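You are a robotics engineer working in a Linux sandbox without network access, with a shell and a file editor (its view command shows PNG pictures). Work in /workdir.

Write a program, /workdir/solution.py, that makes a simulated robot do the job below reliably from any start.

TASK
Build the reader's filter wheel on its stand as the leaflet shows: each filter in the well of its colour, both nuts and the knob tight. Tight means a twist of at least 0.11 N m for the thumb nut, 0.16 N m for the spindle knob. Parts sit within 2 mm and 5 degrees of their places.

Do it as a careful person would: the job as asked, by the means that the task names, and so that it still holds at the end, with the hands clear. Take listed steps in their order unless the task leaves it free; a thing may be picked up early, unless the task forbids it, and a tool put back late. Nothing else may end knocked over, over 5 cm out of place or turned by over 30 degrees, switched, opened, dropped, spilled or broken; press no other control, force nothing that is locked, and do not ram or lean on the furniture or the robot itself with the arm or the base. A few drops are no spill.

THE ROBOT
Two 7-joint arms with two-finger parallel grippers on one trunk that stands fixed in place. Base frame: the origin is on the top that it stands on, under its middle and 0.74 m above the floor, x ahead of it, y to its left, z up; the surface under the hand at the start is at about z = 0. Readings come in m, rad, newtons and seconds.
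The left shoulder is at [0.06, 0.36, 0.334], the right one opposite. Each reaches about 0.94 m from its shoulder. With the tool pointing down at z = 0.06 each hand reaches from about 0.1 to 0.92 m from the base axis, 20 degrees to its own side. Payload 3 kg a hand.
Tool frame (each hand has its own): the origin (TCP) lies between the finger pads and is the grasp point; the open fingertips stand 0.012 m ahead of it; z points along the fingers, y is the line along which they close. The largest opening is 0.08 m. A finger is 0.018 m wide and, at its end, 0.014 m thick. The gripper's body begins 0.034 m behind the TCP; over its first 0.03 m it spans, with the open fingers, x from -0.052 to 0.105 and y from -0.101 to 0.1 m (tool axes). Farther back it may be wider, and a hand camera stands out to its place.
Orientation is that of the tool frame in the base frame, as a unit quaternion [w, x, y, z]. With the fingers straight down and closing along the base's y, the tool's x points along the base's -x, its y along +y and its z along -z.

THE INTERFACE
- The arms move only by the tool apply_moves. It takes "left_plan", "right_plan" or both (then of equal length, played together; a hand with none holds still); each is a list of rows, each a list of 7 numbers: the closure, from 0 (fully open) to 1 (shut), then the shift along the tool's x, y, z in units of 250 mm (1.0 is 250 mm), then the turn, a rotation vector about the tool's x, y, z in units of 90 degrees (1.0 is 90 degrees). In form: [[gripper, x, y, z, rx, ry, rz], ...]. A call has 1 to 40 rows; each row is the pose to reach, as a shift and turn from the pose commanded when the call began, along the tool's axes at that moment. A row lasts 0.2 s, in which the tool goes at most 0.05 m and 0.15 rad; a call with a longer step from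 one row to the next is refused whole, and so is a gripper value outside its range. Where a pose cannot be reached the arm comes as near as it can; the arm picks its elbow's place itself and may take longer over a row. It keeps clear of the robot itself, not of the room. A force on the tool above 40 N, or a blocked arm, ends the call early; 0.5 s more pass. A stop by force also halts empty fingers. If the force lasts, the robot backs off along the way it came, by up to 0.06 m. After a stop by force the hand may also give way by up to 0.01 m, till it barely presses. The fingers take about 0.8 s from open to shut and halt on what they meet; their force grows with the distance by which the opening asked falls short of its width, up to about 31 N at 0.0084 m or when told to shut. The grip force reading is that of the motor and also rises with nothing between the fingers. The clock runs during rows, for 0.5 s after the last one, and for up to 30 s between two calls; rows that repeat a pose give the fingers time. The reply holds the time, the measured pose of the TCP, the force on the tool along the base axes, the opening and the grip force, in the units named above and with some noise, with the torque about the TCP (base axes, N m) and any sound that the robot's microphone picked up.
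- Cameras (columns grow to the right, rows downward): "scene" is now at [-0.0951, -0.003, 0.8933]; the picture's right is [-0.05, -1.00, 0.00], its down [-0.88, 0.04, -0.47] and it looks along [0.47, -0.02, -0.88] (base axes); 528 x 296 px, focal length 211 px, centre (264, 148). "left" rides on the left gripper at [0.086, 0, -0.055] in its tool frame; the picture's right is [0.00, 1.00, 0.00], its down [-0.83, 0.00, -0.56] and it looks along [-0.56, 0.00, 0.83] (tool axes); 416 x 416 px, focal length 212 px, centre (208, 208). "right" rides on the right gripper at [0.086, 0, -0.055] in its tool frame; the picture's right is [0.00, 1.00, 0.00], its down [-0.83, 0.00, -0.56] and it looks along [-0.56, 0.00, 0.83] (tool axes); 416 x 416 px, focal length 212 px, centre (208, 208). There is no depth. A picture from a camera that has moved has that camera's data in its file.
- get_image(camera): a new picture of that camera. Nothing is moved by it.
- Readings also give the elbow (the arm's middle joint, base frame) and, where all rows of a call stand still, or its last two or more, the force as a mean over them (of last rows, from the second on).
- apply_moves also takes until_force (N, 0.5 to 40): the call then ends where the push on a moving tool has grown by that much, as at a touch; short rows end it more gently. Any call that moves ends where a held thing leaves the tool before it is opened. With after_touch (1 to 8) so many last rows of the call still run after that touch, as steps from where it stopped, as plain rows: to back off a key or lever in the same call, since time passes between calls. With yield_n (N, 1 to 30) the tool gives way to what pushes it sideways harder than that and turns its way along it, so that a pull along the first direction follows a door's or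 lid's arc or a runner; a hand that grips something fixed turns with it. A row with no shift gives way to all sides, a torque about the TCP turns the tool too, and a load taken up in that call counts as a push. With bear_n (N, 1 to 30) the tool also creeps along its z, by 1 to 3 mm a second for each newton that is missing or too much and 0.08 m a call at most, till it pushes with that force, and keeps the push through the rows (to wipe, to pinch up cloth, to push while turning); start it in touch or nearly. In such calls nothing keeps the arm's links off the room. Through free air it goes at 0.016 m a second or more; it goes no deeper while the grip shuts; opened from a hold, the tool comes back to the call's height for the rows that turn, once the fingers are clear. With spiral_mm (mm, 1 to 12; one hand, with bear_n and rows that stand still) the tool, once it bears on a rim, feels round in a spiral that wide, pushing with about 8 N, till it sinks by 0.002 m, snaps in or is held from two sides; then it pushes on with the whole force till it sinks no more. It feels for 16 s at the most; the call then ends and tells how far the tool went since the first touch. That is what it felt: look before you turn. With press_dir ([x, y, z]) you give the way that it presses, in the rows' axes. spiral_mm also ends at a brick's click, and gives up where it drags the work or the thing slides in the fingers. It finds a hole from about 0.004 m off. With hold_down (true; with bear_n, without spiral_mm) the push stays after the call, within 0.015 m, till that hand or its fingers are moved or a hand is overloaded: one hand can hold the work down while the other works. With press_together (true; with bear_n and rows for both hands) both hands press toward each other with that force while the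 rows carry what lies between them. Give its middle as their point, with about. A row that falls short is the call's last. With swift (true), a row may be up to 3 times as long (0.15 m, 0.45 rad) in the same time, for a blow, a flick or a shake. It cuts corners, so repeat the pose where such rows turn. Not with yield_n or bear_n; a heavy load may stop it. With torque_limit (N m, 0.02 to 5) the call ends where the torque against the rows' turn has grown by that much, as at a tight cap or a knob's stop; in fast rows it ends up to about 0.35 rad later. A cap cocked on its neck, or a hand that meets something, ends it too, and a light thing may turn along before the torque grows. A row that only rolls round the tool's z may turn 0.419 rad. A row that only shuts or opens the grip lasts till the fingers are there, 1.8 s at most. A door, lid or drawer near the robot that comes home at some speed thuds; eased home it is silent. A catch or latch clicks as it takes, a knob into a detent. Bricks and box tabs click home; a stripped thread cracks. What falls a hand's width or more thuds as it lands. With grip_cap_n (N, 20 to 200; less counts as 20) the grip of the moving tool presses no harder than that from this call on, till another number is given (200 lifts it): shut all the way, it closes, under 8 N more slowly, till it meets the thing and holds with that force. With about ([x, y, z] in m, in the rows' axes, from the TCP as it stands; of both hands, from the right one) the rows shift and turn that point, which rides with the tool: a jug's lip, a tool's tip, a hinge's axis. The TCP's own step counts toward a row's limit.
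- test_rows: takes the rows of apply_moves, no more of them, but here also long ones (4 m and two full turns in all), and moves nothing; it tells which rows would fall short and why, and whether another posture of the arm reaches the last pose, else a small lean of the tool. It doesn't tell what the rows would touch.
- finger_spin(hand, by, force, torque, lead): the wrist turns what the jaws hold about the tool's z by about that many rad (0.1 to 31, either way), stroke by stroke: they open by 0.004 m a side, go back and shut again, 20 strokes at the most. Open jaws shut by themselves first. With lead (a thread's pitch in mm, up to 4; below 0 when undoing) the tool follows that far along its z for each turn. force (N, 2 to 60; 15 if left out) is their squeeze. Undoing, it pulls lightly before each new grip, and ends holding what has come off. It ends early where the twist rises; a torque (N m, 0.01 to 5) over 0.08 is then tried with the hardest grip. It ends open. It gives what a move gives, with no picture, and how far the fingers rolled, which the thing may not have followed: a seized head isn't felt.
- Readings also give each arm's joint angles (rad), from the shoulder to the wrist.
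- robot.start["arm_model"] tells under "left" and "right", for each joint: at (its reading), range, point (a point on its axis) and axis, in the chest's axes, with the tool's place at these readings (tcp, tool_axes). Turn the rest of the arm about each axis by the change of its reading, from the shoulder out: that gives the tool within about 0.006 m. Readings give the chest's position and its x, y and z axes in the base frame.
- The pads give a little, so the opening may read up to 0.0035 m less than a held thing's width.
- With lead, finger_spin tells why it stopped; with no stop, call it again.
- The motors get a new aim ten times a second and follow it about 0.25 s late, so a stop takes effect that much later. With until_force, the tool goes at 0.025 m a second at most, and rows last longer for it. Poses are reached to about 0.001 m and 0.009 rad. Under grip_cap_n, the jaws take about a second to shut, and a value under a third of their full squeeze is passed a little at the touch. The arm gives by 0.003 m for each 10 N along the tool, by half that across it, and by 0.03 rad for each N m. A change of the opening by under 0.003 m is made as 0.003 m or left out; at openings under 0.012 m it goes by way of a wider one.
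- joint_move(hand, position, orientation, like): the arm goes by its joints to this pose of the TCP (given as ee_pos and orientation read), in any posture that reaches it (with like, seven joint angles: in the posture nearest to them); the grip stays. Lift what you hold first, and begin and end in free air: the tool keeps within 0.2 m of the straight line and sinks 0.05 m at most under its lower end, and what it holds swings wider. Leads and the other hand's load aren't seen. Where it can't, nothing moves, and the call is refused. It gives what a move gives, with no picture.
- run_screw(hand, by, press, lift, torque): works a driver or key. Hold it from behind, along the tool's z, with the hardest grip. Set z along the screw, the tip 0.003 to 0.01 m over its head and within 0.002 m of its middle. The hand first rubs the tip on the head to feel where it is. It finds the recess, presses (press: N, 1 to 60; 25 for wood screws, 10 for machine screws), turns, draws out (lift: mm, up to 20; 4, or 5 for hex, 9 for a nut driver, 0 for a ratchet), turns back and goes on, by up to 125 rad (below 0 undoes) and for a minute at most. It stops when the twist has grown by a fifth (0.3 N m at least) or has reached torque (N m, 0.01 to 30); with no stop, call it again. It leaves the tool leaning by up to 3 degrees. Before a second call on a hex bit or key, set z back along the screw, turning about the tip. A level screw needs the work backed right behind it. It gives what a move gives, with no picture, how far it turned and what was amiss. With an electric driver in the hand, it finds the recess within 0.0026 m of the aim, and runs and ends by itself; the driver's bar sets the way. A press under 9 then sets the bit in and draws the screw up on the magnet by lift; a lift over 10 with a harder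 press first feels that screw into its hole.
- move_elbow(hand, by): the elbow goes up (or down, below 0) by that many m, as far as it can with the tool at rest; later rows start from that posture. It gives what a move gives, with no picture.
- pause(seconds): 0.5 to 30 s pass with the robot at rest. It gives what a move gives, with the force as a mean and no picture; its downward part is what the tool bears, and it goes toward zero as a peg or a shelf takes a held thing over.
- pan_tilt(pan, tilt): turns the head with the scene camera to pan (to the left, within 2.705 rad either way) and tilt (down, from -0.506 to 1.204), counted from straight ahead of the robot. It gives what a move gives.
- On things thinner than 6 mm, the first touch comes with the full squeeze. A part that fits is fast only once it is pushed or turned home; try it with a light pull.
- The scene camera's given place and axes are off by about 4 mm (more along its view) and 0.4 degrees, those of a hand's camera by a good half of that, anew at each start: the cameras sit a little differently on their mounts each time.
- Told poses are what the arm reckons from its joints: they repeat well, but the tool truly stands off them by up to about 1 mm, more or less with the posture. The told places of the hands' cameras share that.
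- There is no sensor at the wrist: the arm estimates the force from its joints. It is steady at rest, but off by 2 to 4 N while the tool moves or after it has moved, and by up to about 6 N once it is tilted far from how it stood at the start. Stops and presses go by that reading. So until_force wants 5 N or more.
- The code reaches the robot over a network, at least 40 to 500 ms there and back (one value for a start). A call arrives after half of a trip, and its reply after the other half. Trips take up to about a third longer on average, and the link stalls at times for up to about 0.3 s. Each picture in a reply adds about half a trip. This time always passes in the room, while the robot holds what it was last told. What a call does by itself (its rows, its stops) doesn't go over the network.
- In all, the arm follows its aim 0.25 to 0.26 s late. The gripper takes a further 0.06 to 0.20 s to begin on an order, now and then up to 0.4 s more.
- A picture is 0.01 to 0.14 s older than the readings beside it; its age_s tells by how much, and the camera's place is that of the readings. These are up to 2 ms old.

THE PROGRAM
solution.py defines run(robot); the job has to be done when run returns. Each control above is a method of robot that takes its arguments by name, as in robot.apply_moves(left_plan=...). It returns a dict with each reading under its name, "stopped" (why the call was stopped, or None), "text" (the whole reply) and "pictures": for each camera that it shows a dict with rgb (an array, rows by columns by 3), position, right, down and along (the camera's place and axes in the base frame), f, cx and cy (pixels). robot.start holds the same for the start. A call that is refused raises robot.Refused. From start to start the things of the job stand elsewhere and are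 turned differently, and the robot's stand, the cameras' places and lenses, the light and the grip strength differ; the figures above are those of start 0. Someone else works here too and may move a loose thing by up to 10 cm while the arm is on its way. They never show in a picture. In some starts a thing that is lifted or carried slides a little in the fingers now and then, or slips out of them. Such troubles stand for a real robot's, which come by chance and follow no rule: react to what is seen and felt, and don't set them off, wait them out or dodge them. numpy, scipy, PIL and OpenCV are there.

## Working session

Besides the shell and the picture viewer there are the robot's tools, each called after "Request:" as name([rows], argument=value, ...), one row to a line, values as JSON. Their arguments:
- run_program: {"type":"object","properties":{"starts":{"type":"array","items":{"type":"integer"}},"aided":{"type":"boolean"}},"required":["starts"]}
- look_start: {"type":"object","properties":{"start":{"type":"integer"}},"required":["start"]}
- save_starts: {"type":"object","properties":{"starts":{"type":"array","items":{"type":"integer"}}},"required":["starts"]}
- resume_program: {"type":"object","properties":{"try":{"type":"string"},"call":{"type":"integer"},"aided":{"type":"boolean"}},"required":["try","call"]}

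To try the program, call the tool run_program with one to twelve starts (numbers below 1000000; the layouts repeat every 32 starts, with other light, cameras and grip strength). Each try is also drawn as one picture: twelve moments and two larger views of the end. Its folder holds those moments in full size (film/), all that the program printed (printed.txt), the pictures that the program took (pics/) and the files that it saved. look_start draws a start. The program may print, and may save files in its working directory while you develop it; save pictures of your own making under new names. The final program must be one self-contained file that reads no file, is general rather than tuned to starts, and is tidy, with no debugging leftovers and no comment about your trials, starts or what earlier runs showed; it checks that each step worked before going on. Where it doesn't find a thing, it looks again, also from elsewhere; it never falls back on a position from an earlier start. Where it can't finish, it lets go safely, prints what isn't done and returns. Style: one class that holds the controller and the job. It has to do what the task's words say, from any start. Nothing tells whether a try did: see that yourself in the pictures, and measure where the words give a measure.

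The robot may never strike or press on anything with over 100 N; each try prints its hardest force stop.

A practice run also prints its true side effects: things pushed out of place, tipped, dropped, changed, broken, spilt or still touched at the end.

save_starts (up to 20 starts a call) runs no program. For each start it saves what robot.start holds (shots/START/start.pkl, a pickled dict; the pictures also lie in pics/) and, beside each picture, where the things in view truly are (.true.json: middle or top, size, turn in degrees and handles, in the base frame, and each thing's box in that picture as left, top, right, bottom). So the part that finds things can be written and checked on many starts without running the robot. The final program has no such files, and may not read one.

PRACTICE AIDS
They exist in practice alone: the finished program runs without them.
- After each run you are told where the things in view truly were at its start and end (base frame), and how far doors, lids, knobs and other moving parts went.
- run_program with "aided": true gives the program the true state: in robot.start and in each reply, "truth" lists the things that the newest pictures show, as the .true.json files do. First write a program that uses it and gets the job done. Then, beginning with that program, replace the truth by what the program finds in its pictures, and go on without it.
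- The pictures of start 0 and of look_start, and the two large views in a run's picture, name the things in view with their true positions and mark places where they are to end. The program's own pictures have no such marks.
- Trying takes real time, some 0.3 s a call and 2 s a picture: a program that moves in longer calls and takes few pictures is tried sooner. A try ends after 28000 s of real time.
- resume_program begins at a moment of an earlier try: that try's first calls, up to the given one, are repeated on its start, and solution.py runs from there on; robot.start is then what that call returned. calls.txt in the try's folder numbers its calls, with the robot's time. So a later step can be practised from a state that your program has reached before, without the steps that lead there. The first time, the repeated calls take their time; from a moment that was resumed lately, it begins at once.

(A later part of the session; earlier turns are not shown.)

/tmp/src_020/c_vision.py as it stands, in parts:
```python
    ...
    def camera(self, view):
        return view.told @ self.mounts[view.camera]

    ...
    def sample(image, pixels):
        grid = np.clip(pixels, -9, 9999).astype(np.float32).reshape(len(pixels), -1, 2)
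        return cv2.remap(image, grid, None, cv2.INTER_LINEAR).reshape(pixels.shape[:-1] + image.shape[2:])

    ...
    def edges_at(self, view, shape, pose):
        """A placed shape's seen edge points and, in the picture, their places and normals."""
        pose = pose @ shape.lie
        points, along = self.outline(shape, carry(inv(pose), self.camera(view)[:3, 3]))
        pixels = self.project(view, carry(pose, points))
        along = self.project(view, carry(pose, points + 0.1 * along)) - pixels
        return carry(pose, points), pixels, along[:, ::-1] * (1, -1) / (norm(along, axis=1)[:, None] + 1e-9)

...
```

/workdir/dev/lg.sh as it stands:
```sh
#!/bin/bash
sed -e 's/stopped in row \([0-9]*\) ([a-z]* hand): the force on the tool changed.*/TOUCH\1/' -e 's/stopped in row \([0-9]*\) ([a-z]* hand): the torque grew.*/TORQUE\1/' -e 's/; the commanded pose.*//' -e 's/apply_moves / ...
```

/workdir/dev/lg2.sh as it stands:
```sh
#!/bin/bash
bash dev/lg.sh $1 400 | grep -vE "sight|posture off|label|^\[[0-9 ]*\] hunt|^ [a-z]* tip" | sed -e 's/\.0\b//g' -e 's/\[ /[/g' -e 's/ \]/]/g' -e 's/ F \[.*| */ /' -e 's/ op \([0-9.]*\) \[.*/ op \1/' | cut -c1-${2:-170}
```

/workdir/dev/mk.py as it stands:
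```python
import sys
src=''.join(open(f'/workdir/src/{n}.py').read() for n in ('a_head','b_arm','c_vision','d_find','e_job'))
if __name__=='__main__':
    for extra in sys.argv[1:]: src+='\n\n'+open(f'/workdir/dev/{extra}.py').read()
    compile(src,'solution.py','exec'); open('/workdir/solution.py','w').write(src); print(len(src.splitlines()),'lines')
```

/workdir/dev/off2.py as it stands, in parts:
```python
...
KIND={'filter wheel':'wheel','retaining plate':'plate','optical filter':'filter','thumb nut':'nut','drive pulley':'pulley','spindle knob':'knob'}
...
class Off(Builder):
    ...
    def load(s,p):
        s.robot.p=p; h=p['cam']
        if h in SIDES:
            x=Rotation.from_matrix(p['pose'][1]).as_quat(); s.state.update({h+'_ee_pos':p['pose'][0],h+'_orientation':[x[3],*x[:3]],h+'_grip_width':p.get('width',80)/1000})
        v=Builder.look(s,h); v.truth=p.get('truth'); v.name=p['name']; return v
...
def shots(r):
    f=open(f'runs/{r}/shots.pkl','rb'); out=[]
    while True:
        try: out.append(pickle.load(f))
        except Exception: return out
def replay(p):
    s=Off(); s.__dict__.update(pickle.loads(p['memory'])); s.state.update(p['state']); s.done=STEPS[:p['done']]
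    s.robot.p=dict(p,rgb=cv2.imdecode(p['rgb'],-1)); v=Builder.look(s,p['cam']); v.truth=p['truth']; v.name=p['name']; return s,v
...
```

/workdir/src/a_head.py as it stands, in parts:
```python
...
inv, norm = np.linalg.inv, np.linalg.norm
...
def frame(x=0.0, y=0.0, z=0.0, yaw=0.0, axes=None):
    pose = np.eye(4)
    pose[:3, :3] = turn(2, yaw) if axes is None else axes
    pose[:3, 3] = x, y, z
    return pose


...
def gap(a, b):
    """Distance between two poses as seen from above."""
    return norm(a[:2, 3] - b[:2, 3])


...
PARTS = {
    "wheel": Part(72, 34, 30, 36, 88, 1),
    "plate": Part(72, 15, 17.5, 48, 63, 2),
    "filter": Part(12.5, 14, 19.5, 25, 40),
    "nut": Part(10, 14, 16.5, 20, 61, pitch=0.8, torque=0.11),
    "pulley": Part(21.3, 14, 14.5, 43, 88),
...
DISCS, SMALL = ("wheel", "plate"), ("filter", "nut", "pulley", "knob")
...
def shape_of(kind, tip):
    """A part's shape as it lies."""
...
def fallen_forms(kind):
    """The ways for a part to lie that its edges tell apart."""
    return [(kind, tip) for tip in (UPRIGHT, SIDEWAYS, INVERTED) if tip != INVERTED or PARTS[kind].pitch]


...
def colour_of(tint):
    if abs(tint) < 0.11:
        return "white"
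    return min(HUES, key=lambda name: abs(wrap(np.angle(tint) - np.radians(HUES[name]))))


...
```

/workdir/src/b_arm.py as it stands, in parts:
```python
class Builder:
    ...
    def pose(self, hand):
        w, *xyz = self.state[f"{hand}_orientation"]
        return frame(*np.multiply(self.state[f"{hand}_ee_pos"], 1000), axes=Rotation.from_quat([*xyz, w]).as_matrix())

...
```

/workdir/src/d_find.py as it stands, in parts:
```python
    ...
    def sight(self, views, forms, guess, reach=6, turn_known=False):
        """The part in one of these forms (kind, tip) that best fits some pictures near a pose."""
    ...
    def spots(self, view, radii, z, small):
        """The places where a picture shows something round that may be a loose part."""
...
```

```bash
cd /workdir && bash dev/lg2.sh 022_start8 190 | head -90
```

```text
[39 62] stands [(array([328.91, 45.11]), np.float64(-3.1407)), (array([331.06, 44.51]), np.float64(3.14))] [array([-1.25, 0.43, 1.65, -2.18, -0.4 , 2.12]), array([-1.99, 1.9 , 0.05, 2.52, 2.
[39 62] map orange(244,-345):0.86 red(400,-300):0.91 blue(587,-223):0.83 nut(105,-202):0.78 violet(406,-109):0.91 pulley(436,-184):0.87 nut(473,-28):0.89 green(375,-59):0.90 wheel(228,296):0
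[39 62] == drop thumb nut 1
[41 95] reach left [472.95 -28.18 16.5] yaw -0.26 lean 0.00 tip 0 True w 20 op 34
[45 101] {uf} [473.8 -28.8 16.5] 
[54 114] inspect nut tip0 yellow [493.6 -41.7 -0.] yaw 0 score 0.90 TRUE [('nut', [492, -41, 7], -103, 180)]
[76 144] -> nut tip2 yellow [492.3 -41.5 2.6] yaw -0 score 0.60 TRUE [('nut', [492, -41, 7], -103, 180)]
[79 150] reach left [487.98 -38.98 19.13] yaw -0.52 lean -0.55 tip 2 True w 20 op 34
[81 153] {uf} [487.6 -39.5 18.7] 
thumb nut 1: again; trying again.
[84 164] joint_move {'hand': 'left', 'position': [0.41218103130784894, 0.2736809091652314, 0.08935491066658968], 'orientation': [-0.10001573163341368, 0.1364554137845653, 0.9830779914091445,
Making way: it slipped out of the fingers.
[92 202] inspect nut tip1 yellow [215.9 546.2 0.] yaw -76 score 0.54 TRUE [('nut', [215, 539, 10], 131, 90)]
[92 202] -> nut tip1 yellow [215.9 546.2 0.] yaw -76 score 0.54 TRUE [('nut', [215, 539, 10], 131, 90)]
thumb nut 1: no hand gets at it; trying again.
[94 211] inspect nut tip1 yellow [214.8 544.8 0.] yaw -60 score 0.54 TRUE [('nut', [215, 539, 10], 131, 90)]
[94 211] -> nut tip1 yellow [214.8 544.8 0.] yaw -60 score 0.54 TRUE [('nut', [215, 539, 10], 131, 90)]
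[97 227] reach left [241.99 553.87 17.5] yaw -1.04 lean 0.95 tip 1 False w 20 op 80
[99 231] {uf} [242.1 554.7 17.5] 
thumb nut 1: the fingers did not get it; trying again.
[105 242] inspect nut tip1 yellow [244.5 552.2 -0.] yaw 32 score 0.62 TRUE [('nut', [243, 553, 10], 121, 90)]
[105 242] -> nut tip1 yellow [244.5 552.2 -0.] yaw 32 score 0.62 TRUE [('nut', [243, 553, 10], 121, 90)]
[107 254] reach left [246.09 549.63 17.5] yaw -1.01 lean 0.95 tip 1 False w 14 op 28
[109 258] {uf} [245.6 549.9 17.8] 
thumb nut 1: again; trying again.
[115 271] {uf} [329.9 417.4 17.9] 
[117 275] inspect nut tip1 yellow [329.9 420. 0.] yaw -0 score 9.00 TRUE [('nut', [330, 422, 10], 89, 90)]
[139 311] -> None
[167 439] inspect nut tip0 yellow [107.6 -201.4 -0.] yaw -0 score 0.66 TRUE [('nut', [106, -201, 7], -8, 0)]
[187 478] -> nut tip0 yellow [107.6 -201.3 0.4] yaw -0 score 0.75 TRUE [('nut', [106, -201, 7], -8, 0)]
[189 483] reach left [109.73 -199.14 17.85] yaw -2.36 lean -0.20 tip 0 False w 20 op 34
[193 487] {uf} [109.1 -199.4 17.7] 
thumb nut 1: again; trying again.
[200 498] {uf} [181.9 -179.9 17.4] 
[202 501] inspect nut tip0 yellow [180. -179.4 0.] yaw -60 score 9.00 TRUE [('nut', [179, -179, 7], -67, 0)]
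[224 532] -> nut tip0 yellow [179.6 -179.3 -0.] yaw -60 score 0.74 TRUE [('nut', [179, -179, 7], -67, 0)]
[226 535] reach left [179.6 -179.34 16.5] yaw -2.62 lean -0.00 tip 0 True w 20 op 34
[230 539] {uf} [178.9 -178.9 16.] 
[237 550] {uf} [180. -180. 16.6] 
[240 553] DONE nut tip0 yellow [180. -180. 0.] yaw -150 score 9.00 TRUE [('nut', [180, -180, 7], -158, 0)]
[240 553] == drop spindle knob
[243 557] reach left [138.92 8.56 17.] yaw -2.62 lean 0.00 tip 0 True w 32 op 46
[247 562] {uf} [140.3 8.6 16.7] 
[259 592] inspect knob tip0 white [89.2 75.3 -0.] yaw -0 score 0.82 TRUE [('knob', [89, 76, 10], 96, 180)]
[281 623] -> knob tip2 yellow [88. 76.2 1.1] yaw 0 score 0.64 TRUE [('knob', [89, 76, 10], 96, 180)]
[284 630] reach right [88.01 76.19 17.56] yaw -2.62 lean -0.55 tip 2 True w 32 op 46
[286 634] {uf} [89. 75.7 17.3] 
[288 637] {} [148.6 110.3 130.4] stopped in row 5 (right hand): the held thing left the tool
spindle knob: it slipped out of the fingers; trying again.
[291 641] inspect knob tip0 white [172.9 83.1 -0.] yaw -0 score 0.87 TRUE [('knob', [174, 83, 10], -37, 0)]
[311 670] -> knob tip0 white [172.4 83.1 0.6] yaw -0 score 0.59 TRUE [('knob', [174, 83, 10], -37, 0)]
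[313 676] reach right [172.44 83.12 17.56] yaw 2.62 lean -0.00 tip 0 True w 32 op 46
[317 681] {uf} [172.3 83.8 18.] 
spindle knob: it is not where it was; trying again.
[321 686] inspect knob tip0 white [172.4 83.5 -0.] yaw -0 score 0.85 TRUE [('knob', [174, 83, 10], -37, 0)]
[341 715] -> knob tip0 white [172.3 83. 0.5] yaw 0 score 0.58 TRUE [('knob', [174, 83, 10], -37, 0)]
[343 721] reach right [172.34 83.03 17.47] yaw 2.62 lean 0.00 tip 0 True w 32 op 46
[347 726] {uf} [171.9 82.9 16.7] 
spindle knob: it is not where it was; trying again.
[351 730] inspect knob tip0 white [172.7 83.1 -0.] yaw -0 score 0.83 TRUE [('knob', [174, 83, 10], -37, 0)]
[371 758] -> knob tip0 white [172.4 83.2 0.6] yaw -0 score 0.60 TRUE [('knob', [174, 83, 10], -37, 0)]
[373 764] reach right [172.44 83.18 17.6] yaw 2.36 lean -0.00 tip 0 True w 32 op 46
[377 769] {uf} [172.8 83.4 17.1] 
[384 778] {uf} [181.1 119.5 17.] 
[387 780] DONE knob tip0 white [180.6 120.1 0.] yaw 0 score 9.00 TRUE [('knob', [182, 120, 10], -37, 0)]
[387 780] == drop white filter
[389 783] reach right [402.32 185.88 19.5] yaw 1.05 lean -0.00 tip 0 True w 25 op 39
[393 788] {uf} [402.3 186. 19.5] 
[402 800] inspect filter tip1 white [336.7 35.8 36.] yaw -24 score 0.62 TRUE []
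[422 826] -> None
[422 826] inspect filter tip1 white [332.3 46. 36.] yaw 152 score 0.61 TRUE []
[442 851] -> None
[445 860] inspect filter tip1 white [531.6 179.4 -0.] yaw 0 score 0.59 TRUE []
[457 885] -> None
[457 885] inspect filter tip1 white [322.7 42.8 36.] yaw 115 score 0.66 TRUE []
[478 908] -> None
[478 908] inspect filter tip1 white [532.5 190.2 -0.] yaw -179 score 0.58 TRUE []
[490 928] -> None
[490 928] inspect filter tip1 white [532.4 234.8 -0.] yaw -179 score 0.57 TRUE []
[502 946] -> None
[502 946] inspect filter tip1 white [327. 55.6 36.] yaw -68 score 0.59 TRUE []
[522 968] -> None
[522 968] inspect filter tip1 white [329.5 422.4 -0.] yaw -44 score 0.58 TRUE []
[542 996] -> None
[544 1001] inspect filter tip1 white [410.5 115.5 8.] yaw 179 score 0.62 TRUE []
[564 1028] -> None
[564 1028] inspect filter tip1 white [380. -11.3 36.] yaw -106 score 0.58 TRUE []
[584 1054] -> None
[586 1062] inspect filter tip1 white [335.6 78.8 36.] yaw 108 score 0.63 TRUE []
[607 1094] -> None
```

```bash
cd /workdir && bash dev/lg2.sh 022_start11 190 | head -100; ls runs/022_start11; 
```

```text
[39 67] stands [(array([330.04, 44.41]), np.float64(3.1399)), (array([330.68, 45.44]), np.float64(3.1391))] [array([0.59, 1.62, -2.12, 3.33, -0.18, 0.76]), array([-0.78, 1.3 , -0.63, 0.55, 2
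[39 67] map nut(269,-325):0.77 violet(311,-374):0.77 knob(410,-357):0.81 pulley(570,-199):0.70 yellow(130,-188):0.84 nut(402,-111):0.89 green(444,-239):0.87 red(444,-176):0.94 teal(114,-66):
[39 67] == drop thumb nut 1
[41 100] reach left [402.27 -111.3 16.5] yaw 0.00 lean -0.00 tip 0 True w 20 op 34
[45 106] {uf} [402.9 -110.7 15.9] 
[54 120] inspect nut tip0 yellow [373.1 -103.1 -0.] yaw -0 score 0.97 TRUE [('nut', [373, -104, 7], -92, 0)]
[75 156] -> nut tip0 yellow [372.8 -103.9 0.] yaw -0 score 0.61 TRUE [('nut', [373, -104, 7], -92, 0)]
[77 160] reach right [372.8 -103.89 16.52] yaw -0.00 lean 0.00 tip 0 True w 20 op 34
[81 167] {uf} [373.1 -103.7 16.5] 
[88 177] {uf} [419.7 -89.7 16.9] 
[91 180] DONE nut tip0 yellow [419.7 -89.7 0.] yaw -30 score 9.00 TRUE [('nut', [419, -89, 7], -122, 0)]
[91 180] == drop spindle knob
[93 184] reach right [410.07 -356.84 17.] yaw -1.05 lean 0.00 tip 0 True w 32 op 46
[97 189] {uf} [410.9 -357.8 17.] 
[108 211] inspect knob tip1 white [266.3 -352.7 0.] yaw 1 score 0.67 TRUE [('knob', [265, -353, 10], 56, 0)]
[110 224] REFUSED joint_move [0.48 0.09 0.59 2.37 -0.23 1.67 -0.1] [array([0.27, -0.35, 0.13]), array([1.13, 0.85, 0.22, 1.33, -0.2 , 0.99, 0.9])] it found no way there; nothing moved
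[110 224] REFUSED joint_move [0.48 0.09 0.59 2.37 -0.23 1.67 -0.1] [array([0.27, -0.35, 0.13]), array([1.13, 0.85, 0.22, 1.33, -0.2 , 0.99, 0.9])] it found no way there; nothing moved
[110 224] REFUSED joint_move [0.48 0.09 0.59 2.37 -0.23 1.67 -0.1] [array([0.27, -0.35, 0.13]), array([1.13, 0.85, 0.22, 1.33, -0.2 , 0.99, 1.9])] it found no way there; nothing moved
[110 224] REFUSED joint_move [0.48 0.09 0.59 2.37 -0.23 1.67 -0.1] [array([0.27, -0.35, 0.13]), array([1.13, 0.85, 0.22, 1.33, -0.2 , 0.99, 1.9])] it found no way there; nothing moved
[118 242] REFUSED joint_move [1.03 0.24 0.1 2.34 -0.41 1.15 -1.84] [array([0.27, -0.35, 0.13]), array([1.13, 0.85, 0.22, 1.33, -0.2 , 0.99, -2.81])] it found no way there; nothing moved
[118 242] REFUSED joint_move [1.03 0.24 0.1 2.34 -0.41 1.15 -1.84] [array([0.27, -0.35, 0.13]), array([1.13, 0.85, 0.22, 1.33, -0.2 , 0.99, -2.81])] it found no way there; nothing moved
[123 252] REFUSED joint_move [0.99 0.68 0.27 1.76 0.52 0.44 1.82] [array([0.27, -0.35, 0.13]), array([1.13, 0.85, 0.22, 1.33, -0.2 , 0.99, -1.24])] it found no way there; nothing moved
[123 252] REFUSED joint_move [0.99 0.68 0.27 1.76 0.52 0.44 1.82] [array([0.27, -0.35, 0.13]), array([1.13, 0.85, 0.22, 1.33, -0.2 , 0.99, -1.74])] it found no way there; nothing moved
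[123 252] REFUSED joint_move [0.99 0.68 0.27 1.76 0.52 0.44 1.82] [array([0.27, -0.35, 0.13]), array([1.13, 0.85, 0.22, 1.33, -0.2 , 0.99, -2.24])] it found no way there; nothing moved
[123 252] REFUSED joint_move [0.99 0.68 0.27 1.76 0.52 0.44 1.82] [array([0.27, -0.35, 0.13]), array([1.13, 0.85, 0.22, 1.33, -0.2 , 0.99, -1.24])] it found no way there; nothing moved
[123 252] REFUSED joint_move [0.99 0.68 0.27 1.76 0.52 0.44 1.82] [array([0.27, -0.35, 0.13]), array([1.13, 0.85, 0.22, 1.33, -0.2 , 0.99, -0.67])] it found no way there; nothing moved
[123 252] REFUSED joint_move [0.99 0.68 0.27 1.76 0.52 0.44 1.82] [array([0.27, -0.35, 0.13]), array([1.13, 0.85, 0.22, 1.33, -0.2 , 0.99, 0.33])] it found no way there; nothing moved
[123 252] REFUSED joint_move [0.99 0.68 0.27 1.76 0.52 0.44 1.82] [array([0.27, -0.35, 0.13]), array([1.13, 0.85, 0.22, 1.33, -0.2 , 0.99, 0.33])] it found no way there; nothing moved
[123 252] REFUSED joint_move [0.99 0.68 0.27 1.76 0.52 0.44 1.82] [array([0.27, -0.35, 0.13]), array([1.13, 0.85, 0.22, 1.33, -0.2 , 0.99, -0.67])] it found no way there; nothing moved
[129 264] -> knob tip0 white [265.6 -352. 0.4] yaw 1 score 0.63 TRUE [('knob', [265, -353, 10], 56, 0)]
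[131 271] reach left [265.56 -348.96 17.88] yaw -1.56 lean -0.40 tip 0 False w 32 op 46
[135 276] {uf} [264.7 -349.3 19.1] 
spindle knob: again; trying again.
[142 288] {uf} [180. -237.2 19.] 
[144 291] inspect knob tip0 white [180.1 -240. 0.] yaw -0 score 9.00 TRUE [('knob', [180, -241, 10], 56, 0)]
[165 319] -> knob tip0 white [181.2 -240. 0.5] yaw -0 score 0.68 TRUE [('knob', [180, -241, 10], 56, 0)]
[167 324] reach left [181.2 -240.04 17.55] yaw -2.88 lean -0.00 tip 0 True w 32 op 46
[171 330] {uf} [181. -240. 17.3] 
[178 339] {uf} [179.7 -240. 17.4] 
[181 342] DONE knob tip0 white [179.7 -240.1 0.] yaw -0 score 9.00 TRUE [('knob', [179, -240, 10], 56, 0)]
[181 342] == drop white filter
[184 350] reach right [126.77 35.8 19.5] yaw -2.36 lean -0.00 tip 0 True w 25 op 39
[188 355] {uf} [126.1 34. 18.9] 
[197 370] inspect filter tip1 white [261.8 120.4 8.] yaw 90 score 0.58 TRUE []
[217 402] -> None
[217 402] inspect filter tip1 white [258.5 -164.3 7.] yaw 1 score 0.56 TRUE []
[238 436] -> None
[244 457] inspect filter tip0 white [5.3 -95.7 -0.] yaw 0 score 0.80 TRUE [('filter', [5, -96, 7], -6, 180)]
[244 457] -> filter tip0 white [5.3 -95.7 -0.] yaw 0 score 0.80 TRUE [('filter', [5, -96, 7], -6, 180)]
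[246 473] reach left [7.93 -97.19 17.5] yaw -0.52 lean 0.80 tip 0 False w 25 op 39
[250 479] {uf} [8.4 -98.4 17.6] 
white filter: again; trying again.
[257 491] {uf} [182.8 -150.8 18.] 
[259 495] inspect filter tip0 white [179.5 -150.8 0.] yaw 30 score 9.00 TRUE [('filter', [179, -151, 7], 24, 180)]
[279 523] -> filter tip2 white [179.3 -150.2 0.1] yaw 30 score 0.86 TRUE [('filter', [179, -151, 7], 24, 180)]
[282 533] reach right [179.95 -147.74 16.59] yaw -1.83 lean -0.55 tip 2 True w 25 op 39
[284 537] {uf} [180.3 -148. 17.2] 
white filter: again; trying again.
[287 543] joint_move {'hand': 'right', 'position': [0.4779211564453708, -0.184806556133678, 0.39656106009412645], 'orientation': [0.28863676595184923, 0.9375846969249308, -0.1712852857676756
Making way: it slipped out of the fingers.
[290 551] inspect filter tip0 white [263.7 -58.3 -0.] yaw 0 score 0.92 TRUE [('filter', [263, -58, 7], 171, 0)]
[311 590] -> filter tip0 white [263.1 -58.5 0.8] yaw 0 score 0.79 TRUE [('filter', [263, -58, 7], 171, 0)]
[313 596] reach right [263.09 -58.47 20.33] yaw 1.57 lean 0.00 tip 0 True w 25 op 39
[317 603] {uf} [263.5 -58.7 20.8] 
[320 607] REFUSED joint_move [0.9 -0.11 0.08 2.85 0.02 0.4 -0.61] [array([0.21, -0.09, 0.13]), array([2.17, -0.82, -1.41, 2.91, -1.21, 0.88, -1.28])] it found no way there; nothing moved
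[320 607] REFUSED joint_move [0.9 -0.11 0.08 2.85 0.02 0.4 -0.61] [array([0.21, -0.09, 0.13]), array([2.17, -0.81, -1.41, 2.91, -1.21, 0.87, -0.76])] it found no way there; nothing moved
[320 607] REFUSED joint_move [0.9 -0.11 0.08 2.85 0.02 0.4 -0.61] [array([0.21, -0.09, 0.13]), array([2.17, -0.82, -1.42, 2.91, -1.21, 0.88, -1.8])] it found no way there; nothing moved
[320 607] REFUSED joint_move [0.9 -0.11 0.08 2.85 0.02 0.4 -0.61] [array([0.21, -0.09, 0.13]), array([2.17, -0.82, -1.41, 2.9 , -1.21, 0.88, 1.86])] it found no way there; nothing moved
[320 607] REFUSED joint_move [0.9 -0.11 0.08 2.85 0.02 0.4 -0.61] [array([0.21, -0.09, 0.13]), array([2.17, -0.81, -1.41, 2.91, -1.21, 0.87, -0.23])] it found no way there; nothing moved
[324 618] {uf} [180.6 -59.6 20.7] 
[327 621] DONE filter tip0 white [180.4 -59.8 0.] yaw -60 score 9.00 TRUE [('filter', [181, -60, 7], 111, 0)]
[327 621] == drop drive pulley
[329 625] reach right [568.34 -198.36 14.5] yaw 1.05 lean -0.00 tip 0 True w 43 op 57
[333 630] {uf} [568.7 -197.5 14.9] 
[342 649] {} [622.7 -300.3 247.] stopped in row 4 (right hand): the arm was blocked (hand on something outside)
drive pulley: stopped in row 4 (right hand): the arm was blocked (hand on something outside)
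[343 653] {} [621.6 -300.5 247.8] stopped in row 2 (right hand): the arm was blocked (hand on something outside)
drive pulley: stopped in row 2 (right hand): the arm was blocked (hand on something outside)
[344 658] {} [621.2 -300.3 248.3] stopped in row 2 (right hand): the arm was blocked (hand on something outside)
drive pulley: stopped in row 2 (right hand): the arm was blocked (hand on something outside)
[345 662] {} [620. -300.3 249.] stopped in row 2 (right hand): the arm was blocked (hand on something outside)
drive pulley: stopped in row 2 (right hand): the arm was blocked (hand on something outside)
[346 666] {} [619.3 -300. 249.6] stopped in row 2 (right hand): the arm was blocked (hand on something outside)
drive pulley: stopped in row 2 (right hand): the arm was blocked (hand on something outside)
[347 670] {} [618.6 -300. 250.4] stopped in row 2 (right hand): the arm was blocked (hand on something outside)
drive pulley: stopped in row 2 (right hand): the arm was blocked (hand on something outside)
[348 675] {} [617.6 -299.8 250.9] stopped in row 2 (right hand): the arm was blocked (hand on something outside)
drive pulley: stopped in row 2 (right hand): the arm was blocked (hand on something outside)
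[349 679] {} [617.1 -299.8 251.4] stopped in row 2 (right hand): the arm was blocked (hand on something outside)
drive pulley: stopped in row 2 (right hand): the arm was blocked (hand on something outside)
[350 684] {} [604.1 -300. 253.] stopped in row 2 (right hand): the arm was blocked (hand on something outside)
drive pulley: stopped in row 2 (right hand): the arm was blocked (hand on something outside)
[351 688] {} [615.5 -320.2 279.6] stopped in row 3 (right hand): the arm was blocked (hand on something outside)
drive pulley: stopped in row 3 (right hand): the arm was blocked (hand on something outside)
[352 694] {} [614.9 -320.6 280.7] stopped in row 1 (right hand): the arm was blocked (hand on something outside)
drive pulley: stopped in row 1 (right hand): the arm was blocked (hand on something outside)
[353 701] {} [614.5 -320.2 281.2] stopped in row 1 (right hand): the arm was blocked (hand on something outside)
drive pulley: stopped in row 1 (right hand): the arm was blocked (hand on something outside)
[354 708] {} [614. -320.7 282.4] stopped in row 1 (right hand): the arm was blocked (hand on something outside)
drive pulley: stopped in row 1 (right hand): the arm was blocked (hand on something outside)
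calls.txt
film
film.png
pics
printed.txt
shots.pkl
solution.py
```

```bash
cd /workdir && for d in runs/01[6-9]_* runs/02*; do echo "$d picks=$(grep -c ' reach ' $d/printed.txt) slip=$(grep -c 'slipped' $d/printed.txt) slid=$(grep -c 'has slid' $d/printed.txt) moved=$(grep -c 'not where it was' $d/printed.txt) tipping=$(grep -cE 'tip [12] True' $d/printed.txt) end=$(tail -1 $d/printed.txt | cut -c1-60)"; done; grep -h -B3 "slipped" runs/01[6-9]_*/printed.txt runs/02[01]*/printed.txt | cut -c1-200
```

```text
runs/016_start0 picks=23 slip=0 slid=2 moved=0 tipping=0 end=Stopped: retaining plate failed 12 times. Not done: retainin
runs/016_start13 picks=20 slip=0 slid=1 moved=0 tipping=0 end=The filter wheel is built.
runs/016_start3 picks=24 slip=0 slid=4 moved=1 tipping=0 end=The filter wheel is built.
runs/016_start7 picks=25 slip=0 slid=1 moved=0 tipping=0 end=The filter wheel is built.
runs/017_start14 picks=17 slip=0 slid=0 moved=0 tipping=0 end=The filter wheel is built.
runs/017_start4 picks=24 slip=1 slid=1 moved=0 tipping=0 end=The filter wheel is built.
runs/017_start5 picks=29 slip=0 slid=0 moved=13 tipping=0 end=Stopped: thumb nut 2 failed 12 times. Not done: thumb nut 2,
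runs/017_start6 picks=16 slip=0 slid=0 moved=0 tipping=0 end=Stopped: thumb nut 2 failed 12 times. Not done: thumb nut 2,
runs/018_start0 picks=0 slip=0 slid=0 moved=0 tipping=0 end=left hand would fall short: row 1, 2 (row 1: the arm would m
runs/018_start6 picks=0 slip=0 slid=0 moved=0 tipping=0 end=left hand would fall short: row 2 (row 2: the arm would meet
runs/019_start1 picks=19 slip=0 slid=0 moved=2 tipping=0 end=The filter wheel is built.
runs/019_start2 picks=18 slip=1 slid=0 moved=2 tipping=0 end=Stopped: the thumb nut 2 is nowhere to be seen. Not done: th
runs/019_start37 picks=21 slip=0 slid=0 moved=1 tipping=0 end=The filter wheel is built.
runs/019_start38 picks=4 slip=0 slid=0 moved=1 tipping=0 end=Stopped: violet filter failed 12 times. Not done: violet fil
runs/020_start0 picks=9 slip=0 slid=0 moved=2 tipping=4 end=[187 324] END
runs/020_start3 picks=9 slip=0 slid=0 moved=1 tipping=4 end=[194 366] END
runs/020_start39 picks=9 slip=0 slid=0 moved=3 tipping=4 end=[165 284] END
runs/020_start45 picks=9 slip=0 slid=0 moved=2 tipping=4 end=[182 337] END
runs/021_start3 picks=0 slip=0 slid=0 moved=0 tipping=0 end=[341 556] filter 180 [0.494, -0.055, 0.007]
runs/022_start10 picks=14 slip=0 slid=0 moved=1 tipping=2 end=[412 699] END
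runs/022_start11 picks=10 slip=1 slid=0 moved=0 tipping=1 end=<run_path>.Setback: stopped in row 1 (right hand): the arm w
runs/022_start8 picks=16 slip=2 slid=0 moved=3 tipping=2 end=<run_path>.Failure: the right arm finds no way to its restin
runs/022_start9 picks=26 slip=0 slid=0 moved=9 tipping=3 end=[866 1412] END
[296 437]      apply_moves {'until_force': 15} [382.4 343.5  17.3] F [1.2, 0.3, 1.7] T 0.0 w 0.0621  |  
[297 437]     sight plate white 0.00/0 [382.37 344.47] yaw -88.0 score 0.37 tcp [382.4 343.5  17.3]
[299 441]      apply_moves {} [383.  344.1  80.9] F [0.0, 1.1, -1.0] T -0.19 w 0.0003  | stopped in row 2 (left hand): the held thing left the tool; the commanded pose is now the measured one 
retaining plate: it slipped out of the fingers; trying again.
--
[320 497]      apply_moves {'until_force': 15} [ 179.2 -209.7   16.4] F [0.6, -0.2, 0.5] T 0.13 w 0.0343  |  
[321 497]     sight nut white 0.00/0 [ 178.63 -209.34] yaw -0.3 score 0.91 tcp [ 179.2 -209.7   16.4]
[323 500]      apply_moves {} [ 178.9 -208.7  126.3] F [0.9, -0.7, -0.7] T 0.11 w 0.0  | stopped in row 4 (left hand): the held thing left the tool; the commanded pose is now the measured one 
thumb nut 2: it slipped out of the fingers; trying again.
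```

```bash
cd /workdir && cat > dev/z1.py <<'E'
exec(open('dev/off2.py').read())
P=shots('022_start8'); print(len(P))
seen={}
for p in P:
    for t in p['truth'] or []:
        k=(t['name'][-6:],*[int(round(c*200))*5 for c in t['centre']],t.get('tilt'))
        seen.setdefault(k,[]).append(p['n'])
for k,v in seen.items():
    if k[0]=='filter': print(k,v[0],v[-1],len(v))
E
python3 dev/z1.py; sed -n '/drop white/,$p' runs/022_start8/printed.txt | grep -E "inspect|==|GIVEN|trying" | cut -c1-110 | awk 'NR>11' | head -60
```

```text
550
('filter', 405, 185, 5, 0) 6 394 64
('filter', 405, -110, 5, 0) 6 2526 420
('filter', 585, -225, 5, 0) 6 2526 226
('filter', 480, 85, 5, 0) 6 2526 428
('filter', 375, -60, 5, 0) 6 2526 496
('filter', 195, 50, 5, 0) 8 280 40
('filter', 245, -345, 5, 0) 8 2526 143
('filter', 400, -300, 5, 0) 20 2526 238
('filter', 200, 45, 5, 0) 291 2498 442
('filter', 245, 245, 10, 154) 411 2498 231
[586 1062]    inspect filter tip1 white [335.6  78.8  36. ] yaw 108 score 0.63 TRUE []
[610 1101]    inspect filter tip1 white [408.9  54.5   8. ] yaw 179 score 0.64 TRUE []
[630 1129]    inspect filter tip1 white [408.8  68.1   8. ] yaw -179 score 0.60 TRUE []
[653 1163]    inspect filter tip1 white [280.  -91.3   7. ] yaw 90 score 0.63 TRUE []
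[674 1197]    inspect filter tip1 white [407.9 103.8   8. ] yaw -1 score 0.62 TRUE []
[696 1228]    inspect filter tip1 white [ 67.3 278.8  -0. ] yaw 162 score 0.55 TRUE []
white filter: no hand gets at it; trying again.
[698 1235]    inspect filter tip1 white [ 66.1 278.7  -0. ] yaw 161 score 0.56 TRUE []
white filter: no hand gets at it; trying again.
[700 1241]    inspect filter tip1 white [ 65.8 278.8  -0. ] yaw 161 score 0.55 TRUE []
white filter: no hand gets at it; trying again.
[706 1270]    inspect filter tip1 white [ 64.9 278.1  -0. ] yaw 161 score 0.58 TRUE []
white filter: no hand gets at it; trying again.
[708 1278]    inspect filter tip1 white [ 65.9 278.2  -0. ] yaw 161 score 0.57 TRUE []
white filter: no hand gets at it; trying again.
[714 1306]    inspect filter tip1 white [ 65.5 278.5  -0. ] yaw 161 score 0.56 TRUE []
white filter: no hand gets at it; trying again.
[716 1315]    inspect filter tip1 white [ 65.8 278.9  -0. ] yaw -19 score 0.55 TRUE []
white filter: no hand gets at it; trying again.
[718 1324]    inspect filter tip1 white [ 66.9 278.3  -0. ] yaw 161 score 0.56 TRUE []
white filter: no hand gets at it; trying again.
[732 1391]    inspect filter tip1 white [409.9 115.5   8. ] yaw 1 score 0.67 TRUE []
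[754 1431]    inspect filter tip1 white [317.8  40.2  36. ] yaw 159 score 0.62 TRUE []
[777 1459]    inspect filter tip1 white [327.4  76.9  36. ] yaw 105 score 0.64 TRUE []
[801 1497]    inspect filter tip1 white [323.3  50.2  36. ] yaw 27 score 0.60 TRUE []
[822 1533]    inspect filter tip1 white [247.4 119.7   8. ] yaw 2 score 0.55 TRUE []
[844 1560]    inspect filter tip1 white [248.2  -5.7   8. ] yaw 1 score 0.55 TRUE []
[866 1593]    inspect filter tip1 white [257.8 -88.9   7. ] yaw 1 score 0.60 TRUE []
[889 1628]    inspect filter tip1 white [249.6  83.8   8. ] yaw -180 score 0.64 TRUE []
[912 1667]    inspect filter tip1 white [409.3  50.8   8. ] yaw -179 score 0.60 TRUE []
[935 1706]    inspect filter tip1 white [408.9  65.9   8. ] yaw -179 score 0.58 TRUE []
[959 1739]    inspect filter tip1 white [409.2 104.1   8. ] yaw -178 score 0.58 TRUE []
[980 1771]    inspect filter tip1 white [280.5 -91.8   7. ] yaw 92 score 0.55 TRUE []
[1002 1805]    inspect filter tip1 white [340.7  40.4  36. ] yaw -31 score 0.67 TRUE []
[1025 1838]    inspect filter tip1 white [ 258.8 -123.1    7. ] yaw -179 score 0.59 TRUE []
[1046 1881]    inspect filter tip1 white [ 259.1 -184.     7. ] yaw -178 score 0.56 TRUE []
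[1066 1909]    inspect filter tip1 white [ 258.9 -238.6    7. ] yaw -178 score 0.56 TRUE []
[1089 1945]    inspect filter tip1 white [328.3 -90.8   7. ] yaw -90 score 0.68 TRUE []
[1109 1983]    inspect filter tip1 white [294.1 -90.9   7. ] yaw -90 score 0.63 TRUE []
[1131 2015]    inspect filter tip1 white [249.1  61.6   8. ] yaw 179 score 0.62 TRUE []
[1151 2042]    inspect filter tip1 white [248.8 103.    8. ] yaw -1 score 0.60 TRUE []
[1171 2066]    inspect filter tip1 white [335.6  49.5  36. ] yaw 144 score 0.57 TRUE []
[1196 2107]    inspect filter tip1 white [313.4  18.3  36. ] yaw -135 score 0.59 TRUE []
[1217 2136]    inspect filter tip1 white [-36.2  52.9  -0. ] yaw -101 score 0.70 TRUE []
white filter: no hand gets at it; trying again.
[1220 2146]    inspect filter tip1 white [328.3  46.9  36. ] yaw -1 score 0.60 TRUE []
[1240 2183]    inspect filter tip1 white [295.9  42.1   8. ] yaw 20 score 0.57 TRUE []
[1262 2216]    inspect filter tip1 white [334.2  75.6  36. ] yaw 75 score 0.57 TRUE []
[1284 2250]    inspect filter tip1 white [310.6  57.6  36. ] yaw 59 score 0.56 TRUE []
[1308 2284]    inspect filter tip1 white [314.   17.8  36. ] yaw -134 score 0.58 TRUE []
[1329 2313]    inspect filter tip1 white [-36.2  53.3  -0. ] yaw -101 score 0.70 TRUE []
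white filter: no hand gets at it; trying again.
[1331 2318]    inspect filter tip1 white [327.2  46.3  36. ] yaw -178 score 0.59 TRUE []
[1352 2351]    inspect filter tip1 white [284.3  37.3   8. ] yaw 15 score 0.56 TRUE []
[1376 2388]    inspect filter tip1 white [333.8  75.2  36. ] yaw 76 score 0.60 TRUE []
[1399 2426]    inspect filter tip1 white [311.4  56.5  36. ] yaw 58 score 0.57 TRUE []
[1423 2456]    inspect filter tip1 white [311.6  17.9  36. ] yaw 47 score 0.59 TRUE []
[1444 2492]    inspect filter tip1 white [352.7  23.3  36. ] yaw -28 score 0.56 TRUE []
[1467 2527]    inspect filter tip1 white [345.7 -43.6  -0. ] yaw -91 score 0.59 TRUE []
[1491 2562]    inspect filter tip1 white [340.1  36.9  36. ] yaw 151 score 0.66 TRUE []
```

```bash
cd /workdir && cat dev/y9.py; cat > dev/z2.py <<'E'
exec(open('dev/off2.py').read())
for r in ('020_start0','020_start3','020_start39','020_start45','022_start8','022_start9','022_start10','022_start11'):
    try: P=shots(r)
    except Exception as e: print(r,e); continue
    seen={}
    for p in P:
        for t in p['truth'] or []:
            if t['name'] in KIND and 20<t.get('tilt',0)<160:
                k=(KIND[t['name']],*[int(round(c*100))*10 for c in t['centre']],t.get('tilt')//5*5)
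                seen.setdefault(k,[]).append((p['n'],p['name']))
    print(r,len(P))
    for k,v in seen.items(): print('   ',k,len(v),v[0],v[-1],sum(n=='look_from' for _,n in v))
E
python3 dev/z2.py
```

```text
exec(open('dev/y1.py').read().split('\nif __name__')[0])
# hunt on far views
from types import SimpleNamespace as NS
def colour_in(s,v,t):
    c=np.array(t['centre'])*1000; tip=1 if t['tilt']==90 else 0
    return colour_of(s.sight([v],[('filter',tip)],frame(*c[:2],0)).tint)
for r in RUNS:
  for p in [p for p in shots(r) if p['tag']=='views'][::int(sys.argv[1])]:
    s,v=replay(p); s.done=STEPS[:0]
    T=[t for t in p['truth'] if t['name'] in KIND]
    bad=[t for t in T if t['tilt']>5 or t['centre'][2]>.011 and KIND[t['name']] in SMALL]
    # map as before the falls: only upright things that are truly there
    s.loose=[NS(kind=KIND[t['name']],tip=0,pose=frame(*np.array(t['centre'][:2])*1000,0),tint=0j,trust=.5) for t in T if t not in bad]
    steps={STEPS[10],} if 0 else []
    for t in bad:
        c=np.array(t['centre'])*1000; k=KIND[t['name']]; d=norm(c-s.camera(v)[:3,3]); u=s.project(v,c)
        if d>380 or u.min()<15 or u.max()>400 or s.sample(v.free,u[None,None])<.9: continue
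        col=colour_in(s,v,t) if k=='filter' else None
        step=[q for q in STEPS if q.kind==k and q.colour==col][0]; t0=time.time(); L=sorted(s.hunt(v,step),key=lambda t:-t.trust)
        print(r[9:],p['n'],k,col,t['tilt'],f'd{d:.0f} {time.time()-t0:.1f}s',*[f"{'OK' if norm(x.pose[:2,3]-c[:2])<10 else 'false'}:{x.tip}/{x.score:.2f}"+('' if norm(x.pose[:2,3]-c[:2])<10 else str(x.pose[:3,3].round())) for x in L][:8],len(L),flush=True)
020_start0 59
    ('knob', 510, -480, 20, 90) 36 (66, 'flip') (186, 'look_from') 8
    ('pulley', 510, -390, 20, 90) 32 (84, 'flip') (186, 'look_from') 8
    ('nut', 430, 90, 10, 90) 9 (107, 'drop') (186, 'look_from') 5
    ('filter', 360, -290, 10, 155) 16 (136, 'drop') (186, 'look_from') 7
    ('filter', 200, -100, 10, 90) 13 (151, 'drop') (186, 'look_from') 8
020_start3 60
    ('knob', 420, -240, 20, 90) 37 (65, 'flip') (193, 'look_from') 8
    ('pulley', 330, -370, 20, 90) 33 (83, 'flip') (193, 'look_from') 8
    ('filter', 480, -360, 10, 90) 27 (100, 'flip') (193, 'look_from') 6
    ('filter', 110, -160, 10, 90) 21 (131, 'drop') (193, 'look_from') 8
020_start39 55
    ('knob', 450, -210, 20, 90) 32 (66, 'flip') (164, 'look_from') 8
    ('filter', 430, 300, 10, 90) 4 (127, 'drop') (164, 'look_from') 3
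    ('filter', 500, -90, 10, 90) 8 (141, 'drop') (164, 'look_from') 6
020_start45 59
    ('knob', 450, -360, 20, 90) 36 (64, 'flip') (181, 'look_from') 8
    ('filter', 420, -300, 10, 90) 29 (89, 'flip') (181, 'look_from') 8
    ('nut', 430, -230, 10, 90) 4 (103, 'drop') (110, 'close_in') 0
    ('nut', 410, -230, 10, 90) 21 (117, 'drop') (181, 'look_from') 8
022_start8 550
    ('nut', 230, 520, 10, 90) 1 (86, 'look_from') (86, 'look_from') 1
    ('nut', 220, 540, 10, 90) 4 (88, 'look_from') (94, 'look_from') 4
    ('nut', 240, 550, 10, 90) 1 (105, 'look_from') (105, 'look_from') 1
    ('nut', 330, 420, 10, 90) 225 (121, 'inspect') (2498, 'look_from') 72
    ('filter', 250, 250, 10, 150) 231 (411, 'inspect') (2498, 'look_from') 58
022_start9 195
    ('nut', 420, -240, 10, 90) 4 (91, 'inspect') (106, 'inspect') 0
    ('filter', 140, -90, 10, 90) 14 (507, 'look_from') (569, 'inspect') 2
    ('filter', 180, -30, 10, 90) 4 (587, 'inspect') (603, 'inspect') 0
022_start10 94
    ('nut', 400, -400, 10, 90) 43 (55, 'look_from') (411, 'again') 3
    ('knob', 450, -330, 20, 90) 4 (149, 'inspect') (164, 'inspect') 0
022_start11 81
```

```bash
cd /workdir && cat > dev/z3.py <<'E'
exec(open('dev/off2.py').read())
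from types import SimpleNamespace as NS
def feats(s,v,t):
    sh=shape_of(t.kind,t.tip); pts,px,n=s.edges_at(v,sh,t.pose)
    w=np.stack([n[:,0]**2-n[:,1]**2,2*n[:,0]*n[:,1]],1); f=s.sample(v.field,px[None])[0]; m=w.mean(0)
    cen=(f*(w-m)).sum(1).mean()/(1-m@m)
    a=w@m<0   # the minority direction
    sc=(f*w).sum(1)
    d=px-px.mean(0); ang=np.arctan2(d[:,1],d[:,0]); 
    half=min(sc[np.cos(ang-k)>0.3].mean() for k in np.arange(8)*np.pi/4)
    return cen, sc[a].mean() if a.any() else 0, half
out=[]
for r in sys.argv[1].split(','):
  P=[p for p in shots(r) if p['name']=='look_from' and p['n']>45]
  for p in P[::int(sys.argv[2])]:
    s,v=replay(p); T=[t for t in p['truth'] if t['name'] in KIND]
    bad=[t for t in T if 20<t['tilt']<160]
    s.loose=[NS(kind=KIND[t['name']],tip=0,pose=frame(*np.array(t['centre'][:2])*1000,0),tint=0j,trust=.5) for t in T if t not in bad]
    for kind in SMALL:
        R=PARTS[kind].radius; radii=(0.6*R,0.8*R,R)
        for q in s.spots(v,radii,R,True):
            if any(gap(q,t.pose)<PARTS[t.kind].radius for t in s.loose): continue
            t=s.sight([v],fallen_forms(kind),q,10)
            tr=[KIND[u['name']] for u in bad if norm(np.array(u['centre'][:2])*1000-t.pose[:2,3])<(10 if KIND[u['name']]==kind else 30)]
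            if t.score>0.3: out.append((r,p['n'],kind,t.tip,t.pose[:3,3],norm(t.pose[:3,3]-s.camera(v)[:3,3]),colour_of(t.tint),t.score,*feats(s,v,t),tr))
pickle.dump(out,open(f'/tmp/z3_{sys.argv[3]}.pkl','wb'))
E
(time python3 dev/z3.py 020_start0,020_start3,022_start10 2 a) 2>&1 | tail -3 & (time python3 dev/z3.py 020_start39,020_start45,022_start9 2 b) 2>&1 | tail -3; wait
```

```text
real	2m50.813s
user	2m45.028s
sys	0m1.718s
real	4m8.:00s
user	4m3.802s
sys	0m2.300s
```

```bash
cd /workdir && cat > dev/z4.py <<'E'
import pickle,numpy as np
O=pickle.load(open('/tmp/z3_a.pkl','rb'))+pickle.load(open('/tmp/z3_b.pkl','rb'))
print(len(O))
for kind in ('filter','nut','knob','pulley'):
    T=[o for o in O if o[2]==kind and o[-1]==[kind]]; F=[o for o in O if o[2]==kind and not o[-1]]
    print('==',kind,len(T),len(F))
    for o in sorted(T,key=lambda o:o[5])[:22]: print('   T',o[0][9:],o[1],o[3],f'd{o[5]:.0f}',o[6],np.round(o[7:11],2))
    for tip in (0,1,2):
        X=np.array([o[7:11] for o in F if o[3]==tip])
        if len(X): print('  F tip',tip,len(X),'p90',np.percentile(X,90,axis=0).round(2),'p99',np.percentile(X,99,axis=0).round(2),'max',X.max(0).round(2))
    for o in sorted(F,key=lambda o:-o[8])[:6]: print('   F',o[0][9:],o[1],o[3],o[4].round(),f'd{o[5]:.0f}',o[6],np.round(o[7:11],2))
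E
python3 dev/z4.py
```

```text
1416
== filter 18 409
   T 39 161 1 d281 white [0.53 0.37 0.19 0.37]
   T 0 173 0 d294 violet [0.76 0.76 0.71 0.66]
   T 45 168 1 d309 teal [0.68 0.65 0.52 0.55]
   T 0 178 0 d311 violet [0.65 0.64 0.62 0.57]
   T 3 185 1 d318 blue [0.71 0.69 0.64 0.6 ]
   T 3 180 1 d319 teal [0.6  0.49 0.38 0.49]
   T 3 180 1 d319 teal [0.59 0.49 0.38 0.48]
   T 0 178 1 d328 white [ 0.31  0.12 -0.1   0.12]
   T 0 178 1 d332 white [0.57 0.51 0.32 0.42]
   T 45 173 1 d341 teal [0.61 0.38 0.2  0.19]
   T 3 175 1 d383 blue [0.86 0.85 0.81 0.79]
   T 3 175 1 d384 blue [0.87 0.85 0.82 0.79]
   T 9 549 1 d394 white [0.7  0.69 0.66 0.56]
   T 9 549 1 d395 white [0.69 0.69 0.64 0.55]
   T 39 156 1 d429 white [0.57 0.53 0.43 0.4 ]
   T 39 151 1 d433 white [0.47 0.46 0.43 0.28]
   T 39 161 1 d472 violet [0.55 0.54 0.58 0.32]
   T 39 161 1 d475 violet [0.53 0.48 0.38 0.38]
  F tip 0 101 p90 [0.78 0.77 0.71 0.69] p99 [0.9  0.87 0.8  0.83] max [0.91 0.89 0.82 0.87]
  F tip 1 308 p90 [0.65 0.42 0.38 0.27] p99 [0.73 0.72 0.75 0.58] max [0.77 0.77 0.78 0.68]
   F 9 742 0 [ 338. -426.   -0.] d364 yellow [0.9  0.89 0.82 0.87]
   F 9 742 0 [ 429. -393.   -0.] d340 violet [0.87 0.87 0.8  0.83]
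   F 45 173 0 [497. -27.   0.] d470 yellow [0.85 0.84 0.79 0.82]
   F 9 742 0 [ 236. -510.   -0.] d408 blue [0.84 0.84 0.8  0.81]
   F 3 185 0 [459.  21.   0.] d473 orange [0.84 0.84 0.77 0.82]
   F 9 742 0 [ 237. -510.    0.] d408 blue [0.84 0.84 0.8  0.8 ]
== nut 7 423
   T 0 183 0 d324 white [0.5  0.5  0.33 0.4 ]
   T 0 183 1 d325 yellow [0.46 0.45 0.35 0.27]
   T 45 168 0 d329 yellow [0.65 0.65 0.67 0.53]
   T 45 173 2 d338 white [0.52 0.52 0.47 0.49]
   T 45 173 2 d339 white [0.43 0.43 0.34 0.35]
   T 10 55 0 d452 yellow [0.54 0.57 0.59 0.41]
   T 10 55 1 d455 white [0.49 0.49 0.59 0.39]
  F tip 0 78 p90 [0.62 0.58 0.45 0.49] p99 [0.83 0.83 0.76 0.77] max [0.97 0.93 0.87 0.88]
  F tip 1 321 p90 [0.57 0.32 0.27 0.27] p99 [0.67 0.48 0.47 0.45] max [0.7  0.67 0.71 0.51]
  F tip 2 24 p90 [0.66 0.63 0.53 0.55] p99 [0.71 0.7  0.57 0.63] max [0.71 0.7  0.58 0.64]
   F 9 54 0 [ 428. -183.   -0.] d278 yellow [0.97 0.93 0.87 0.88]
   F 9 742 0 [ 421. -331.   -0.] d377 yellow [0.79 0.79 0.72 0.74]
   F 9 742 0 [ 421. -331.   -0.] d377 yellow [0.79 0.79 0.72 0.73]
   F 0 178 0 [469.  -3.  -0.] d465 yellow [0.69 0.7  0.68 0.61]
   F 9 742 2 [ 338. -426.    0.] d364 yellow [0.71 0.7  0.55 0.64]
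   F 9 742 2 [ 338. -425.    0.] d364 yellow [0.7  0.69 0.54 0.61]
== knob 10 290
   T 45 168 0 d306 white [0.54 0.54 0.57 0.47]
   T 45 168 1 d308 white [0.42 0.39 0.09 0.26]
   T 3 180 1 d325 white [0.66 0.7  0.64 0.54]
   T 3 185 1 d334 white [0.44 0.48 0.46 0.33]
   T 3 185 1 d338 white [0.47 0.33 0.13 0.38]
   T 39 151 0 d345 white [0.48 0.5  0.51 0.34]
   T 39 151 1 d351 white [0.39 0.44 0.36 0.21]
   T 0 173 1 d354 white [0.72 0.72 0.73 0.68]
   T 39 156 1 d362 white [0.56 0.31 0.1  0.37]
   T 39 156 1 d367 white [ 0.58  0.31 -0.02  0.25]
  F tip 0 81 p90 [0.45 0.4  0.42 0.22] p99 [0.75 0.74 0.71 0.63] max [0.79 0.79 0.78 0.75]
  F tip 1 201 p90 [0.57 0.42 0.47 0.3 ] p99 [0.67 0.64 0.66 0.5 ] max [0.72 0.72 0.72 0.52]
  F tip 2 8 p90 [0.59 0.57 0.44 0.5 ] p99 [0.59 0.59 0.47 0.51] max [0.59 0.6  0.48 0.51]
   F 9 54 0 [ 495. -285.   -0.] d290 white [0.79 0.79 0.78 0.75]
   F 9 742 0 [ 342. -428.   -0.] d361 white [0.72 0.73 0.7  0.61]
   F 9 742 1 [ 143. -259.    0.] d566 white [0.72 0.72 0.72 0.52]
   F 9 742 1 [ 183. -183.    0.] d585 white [0.71 0.66 0.68 0.45]
   F 3 185 1 [457.  18.   0.] d470 white [0.64 0.64 0.59 0.5 ]
   F 9 669 1 [ 183. -172.    0.] d515 white [0.64 0.63 0.66 0.5 ]
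== pulley 3 123
   T 3 180 1 d274 white [0.58 0.58 0.57 0.26]
   T 0 173 1 d338 white [0.5  0.47 0.4  0.31]
   T 0 173 1 d338 white [0.51 0.48 0.41 0.31]
  F tip 0 20 p90 [0.37 0.35 0.47 0.23] p99 [0.71 0.7  0.64 0.64] max [0.79 0.78 0.67 0.73]
  F tip 1 103 p90 [0.52 0.33 0.33 0.15] p99 [0.64 0.42 0.43 0.32] max [0.73 0.51 0.47 0.34]
   F 9 742 0 [ 422. -210.    0.] d461 white [0.79 0.78 0.67 0.73]
   F 9 669 1 [403.  25.   8.] d313 white [ 0.64  0.51  0.47 -0.06]
   F 9 291 1 [ 392. -133.    8.] d268 white [ 0.5   0.42  0.36 -0.01]
   F 10 55 1 [396. -33.   8.] d273 white [0.53 0.42 0.31 0.01]
   F 9 451 1 [ 394. -133.    8.] d268 white [ 0.46  0.41  0.43 -0.02]
   F 0 173 1 [ 311. -368.    7.] d269 white [ 0.73  0.4  -0.02  0.23]
```

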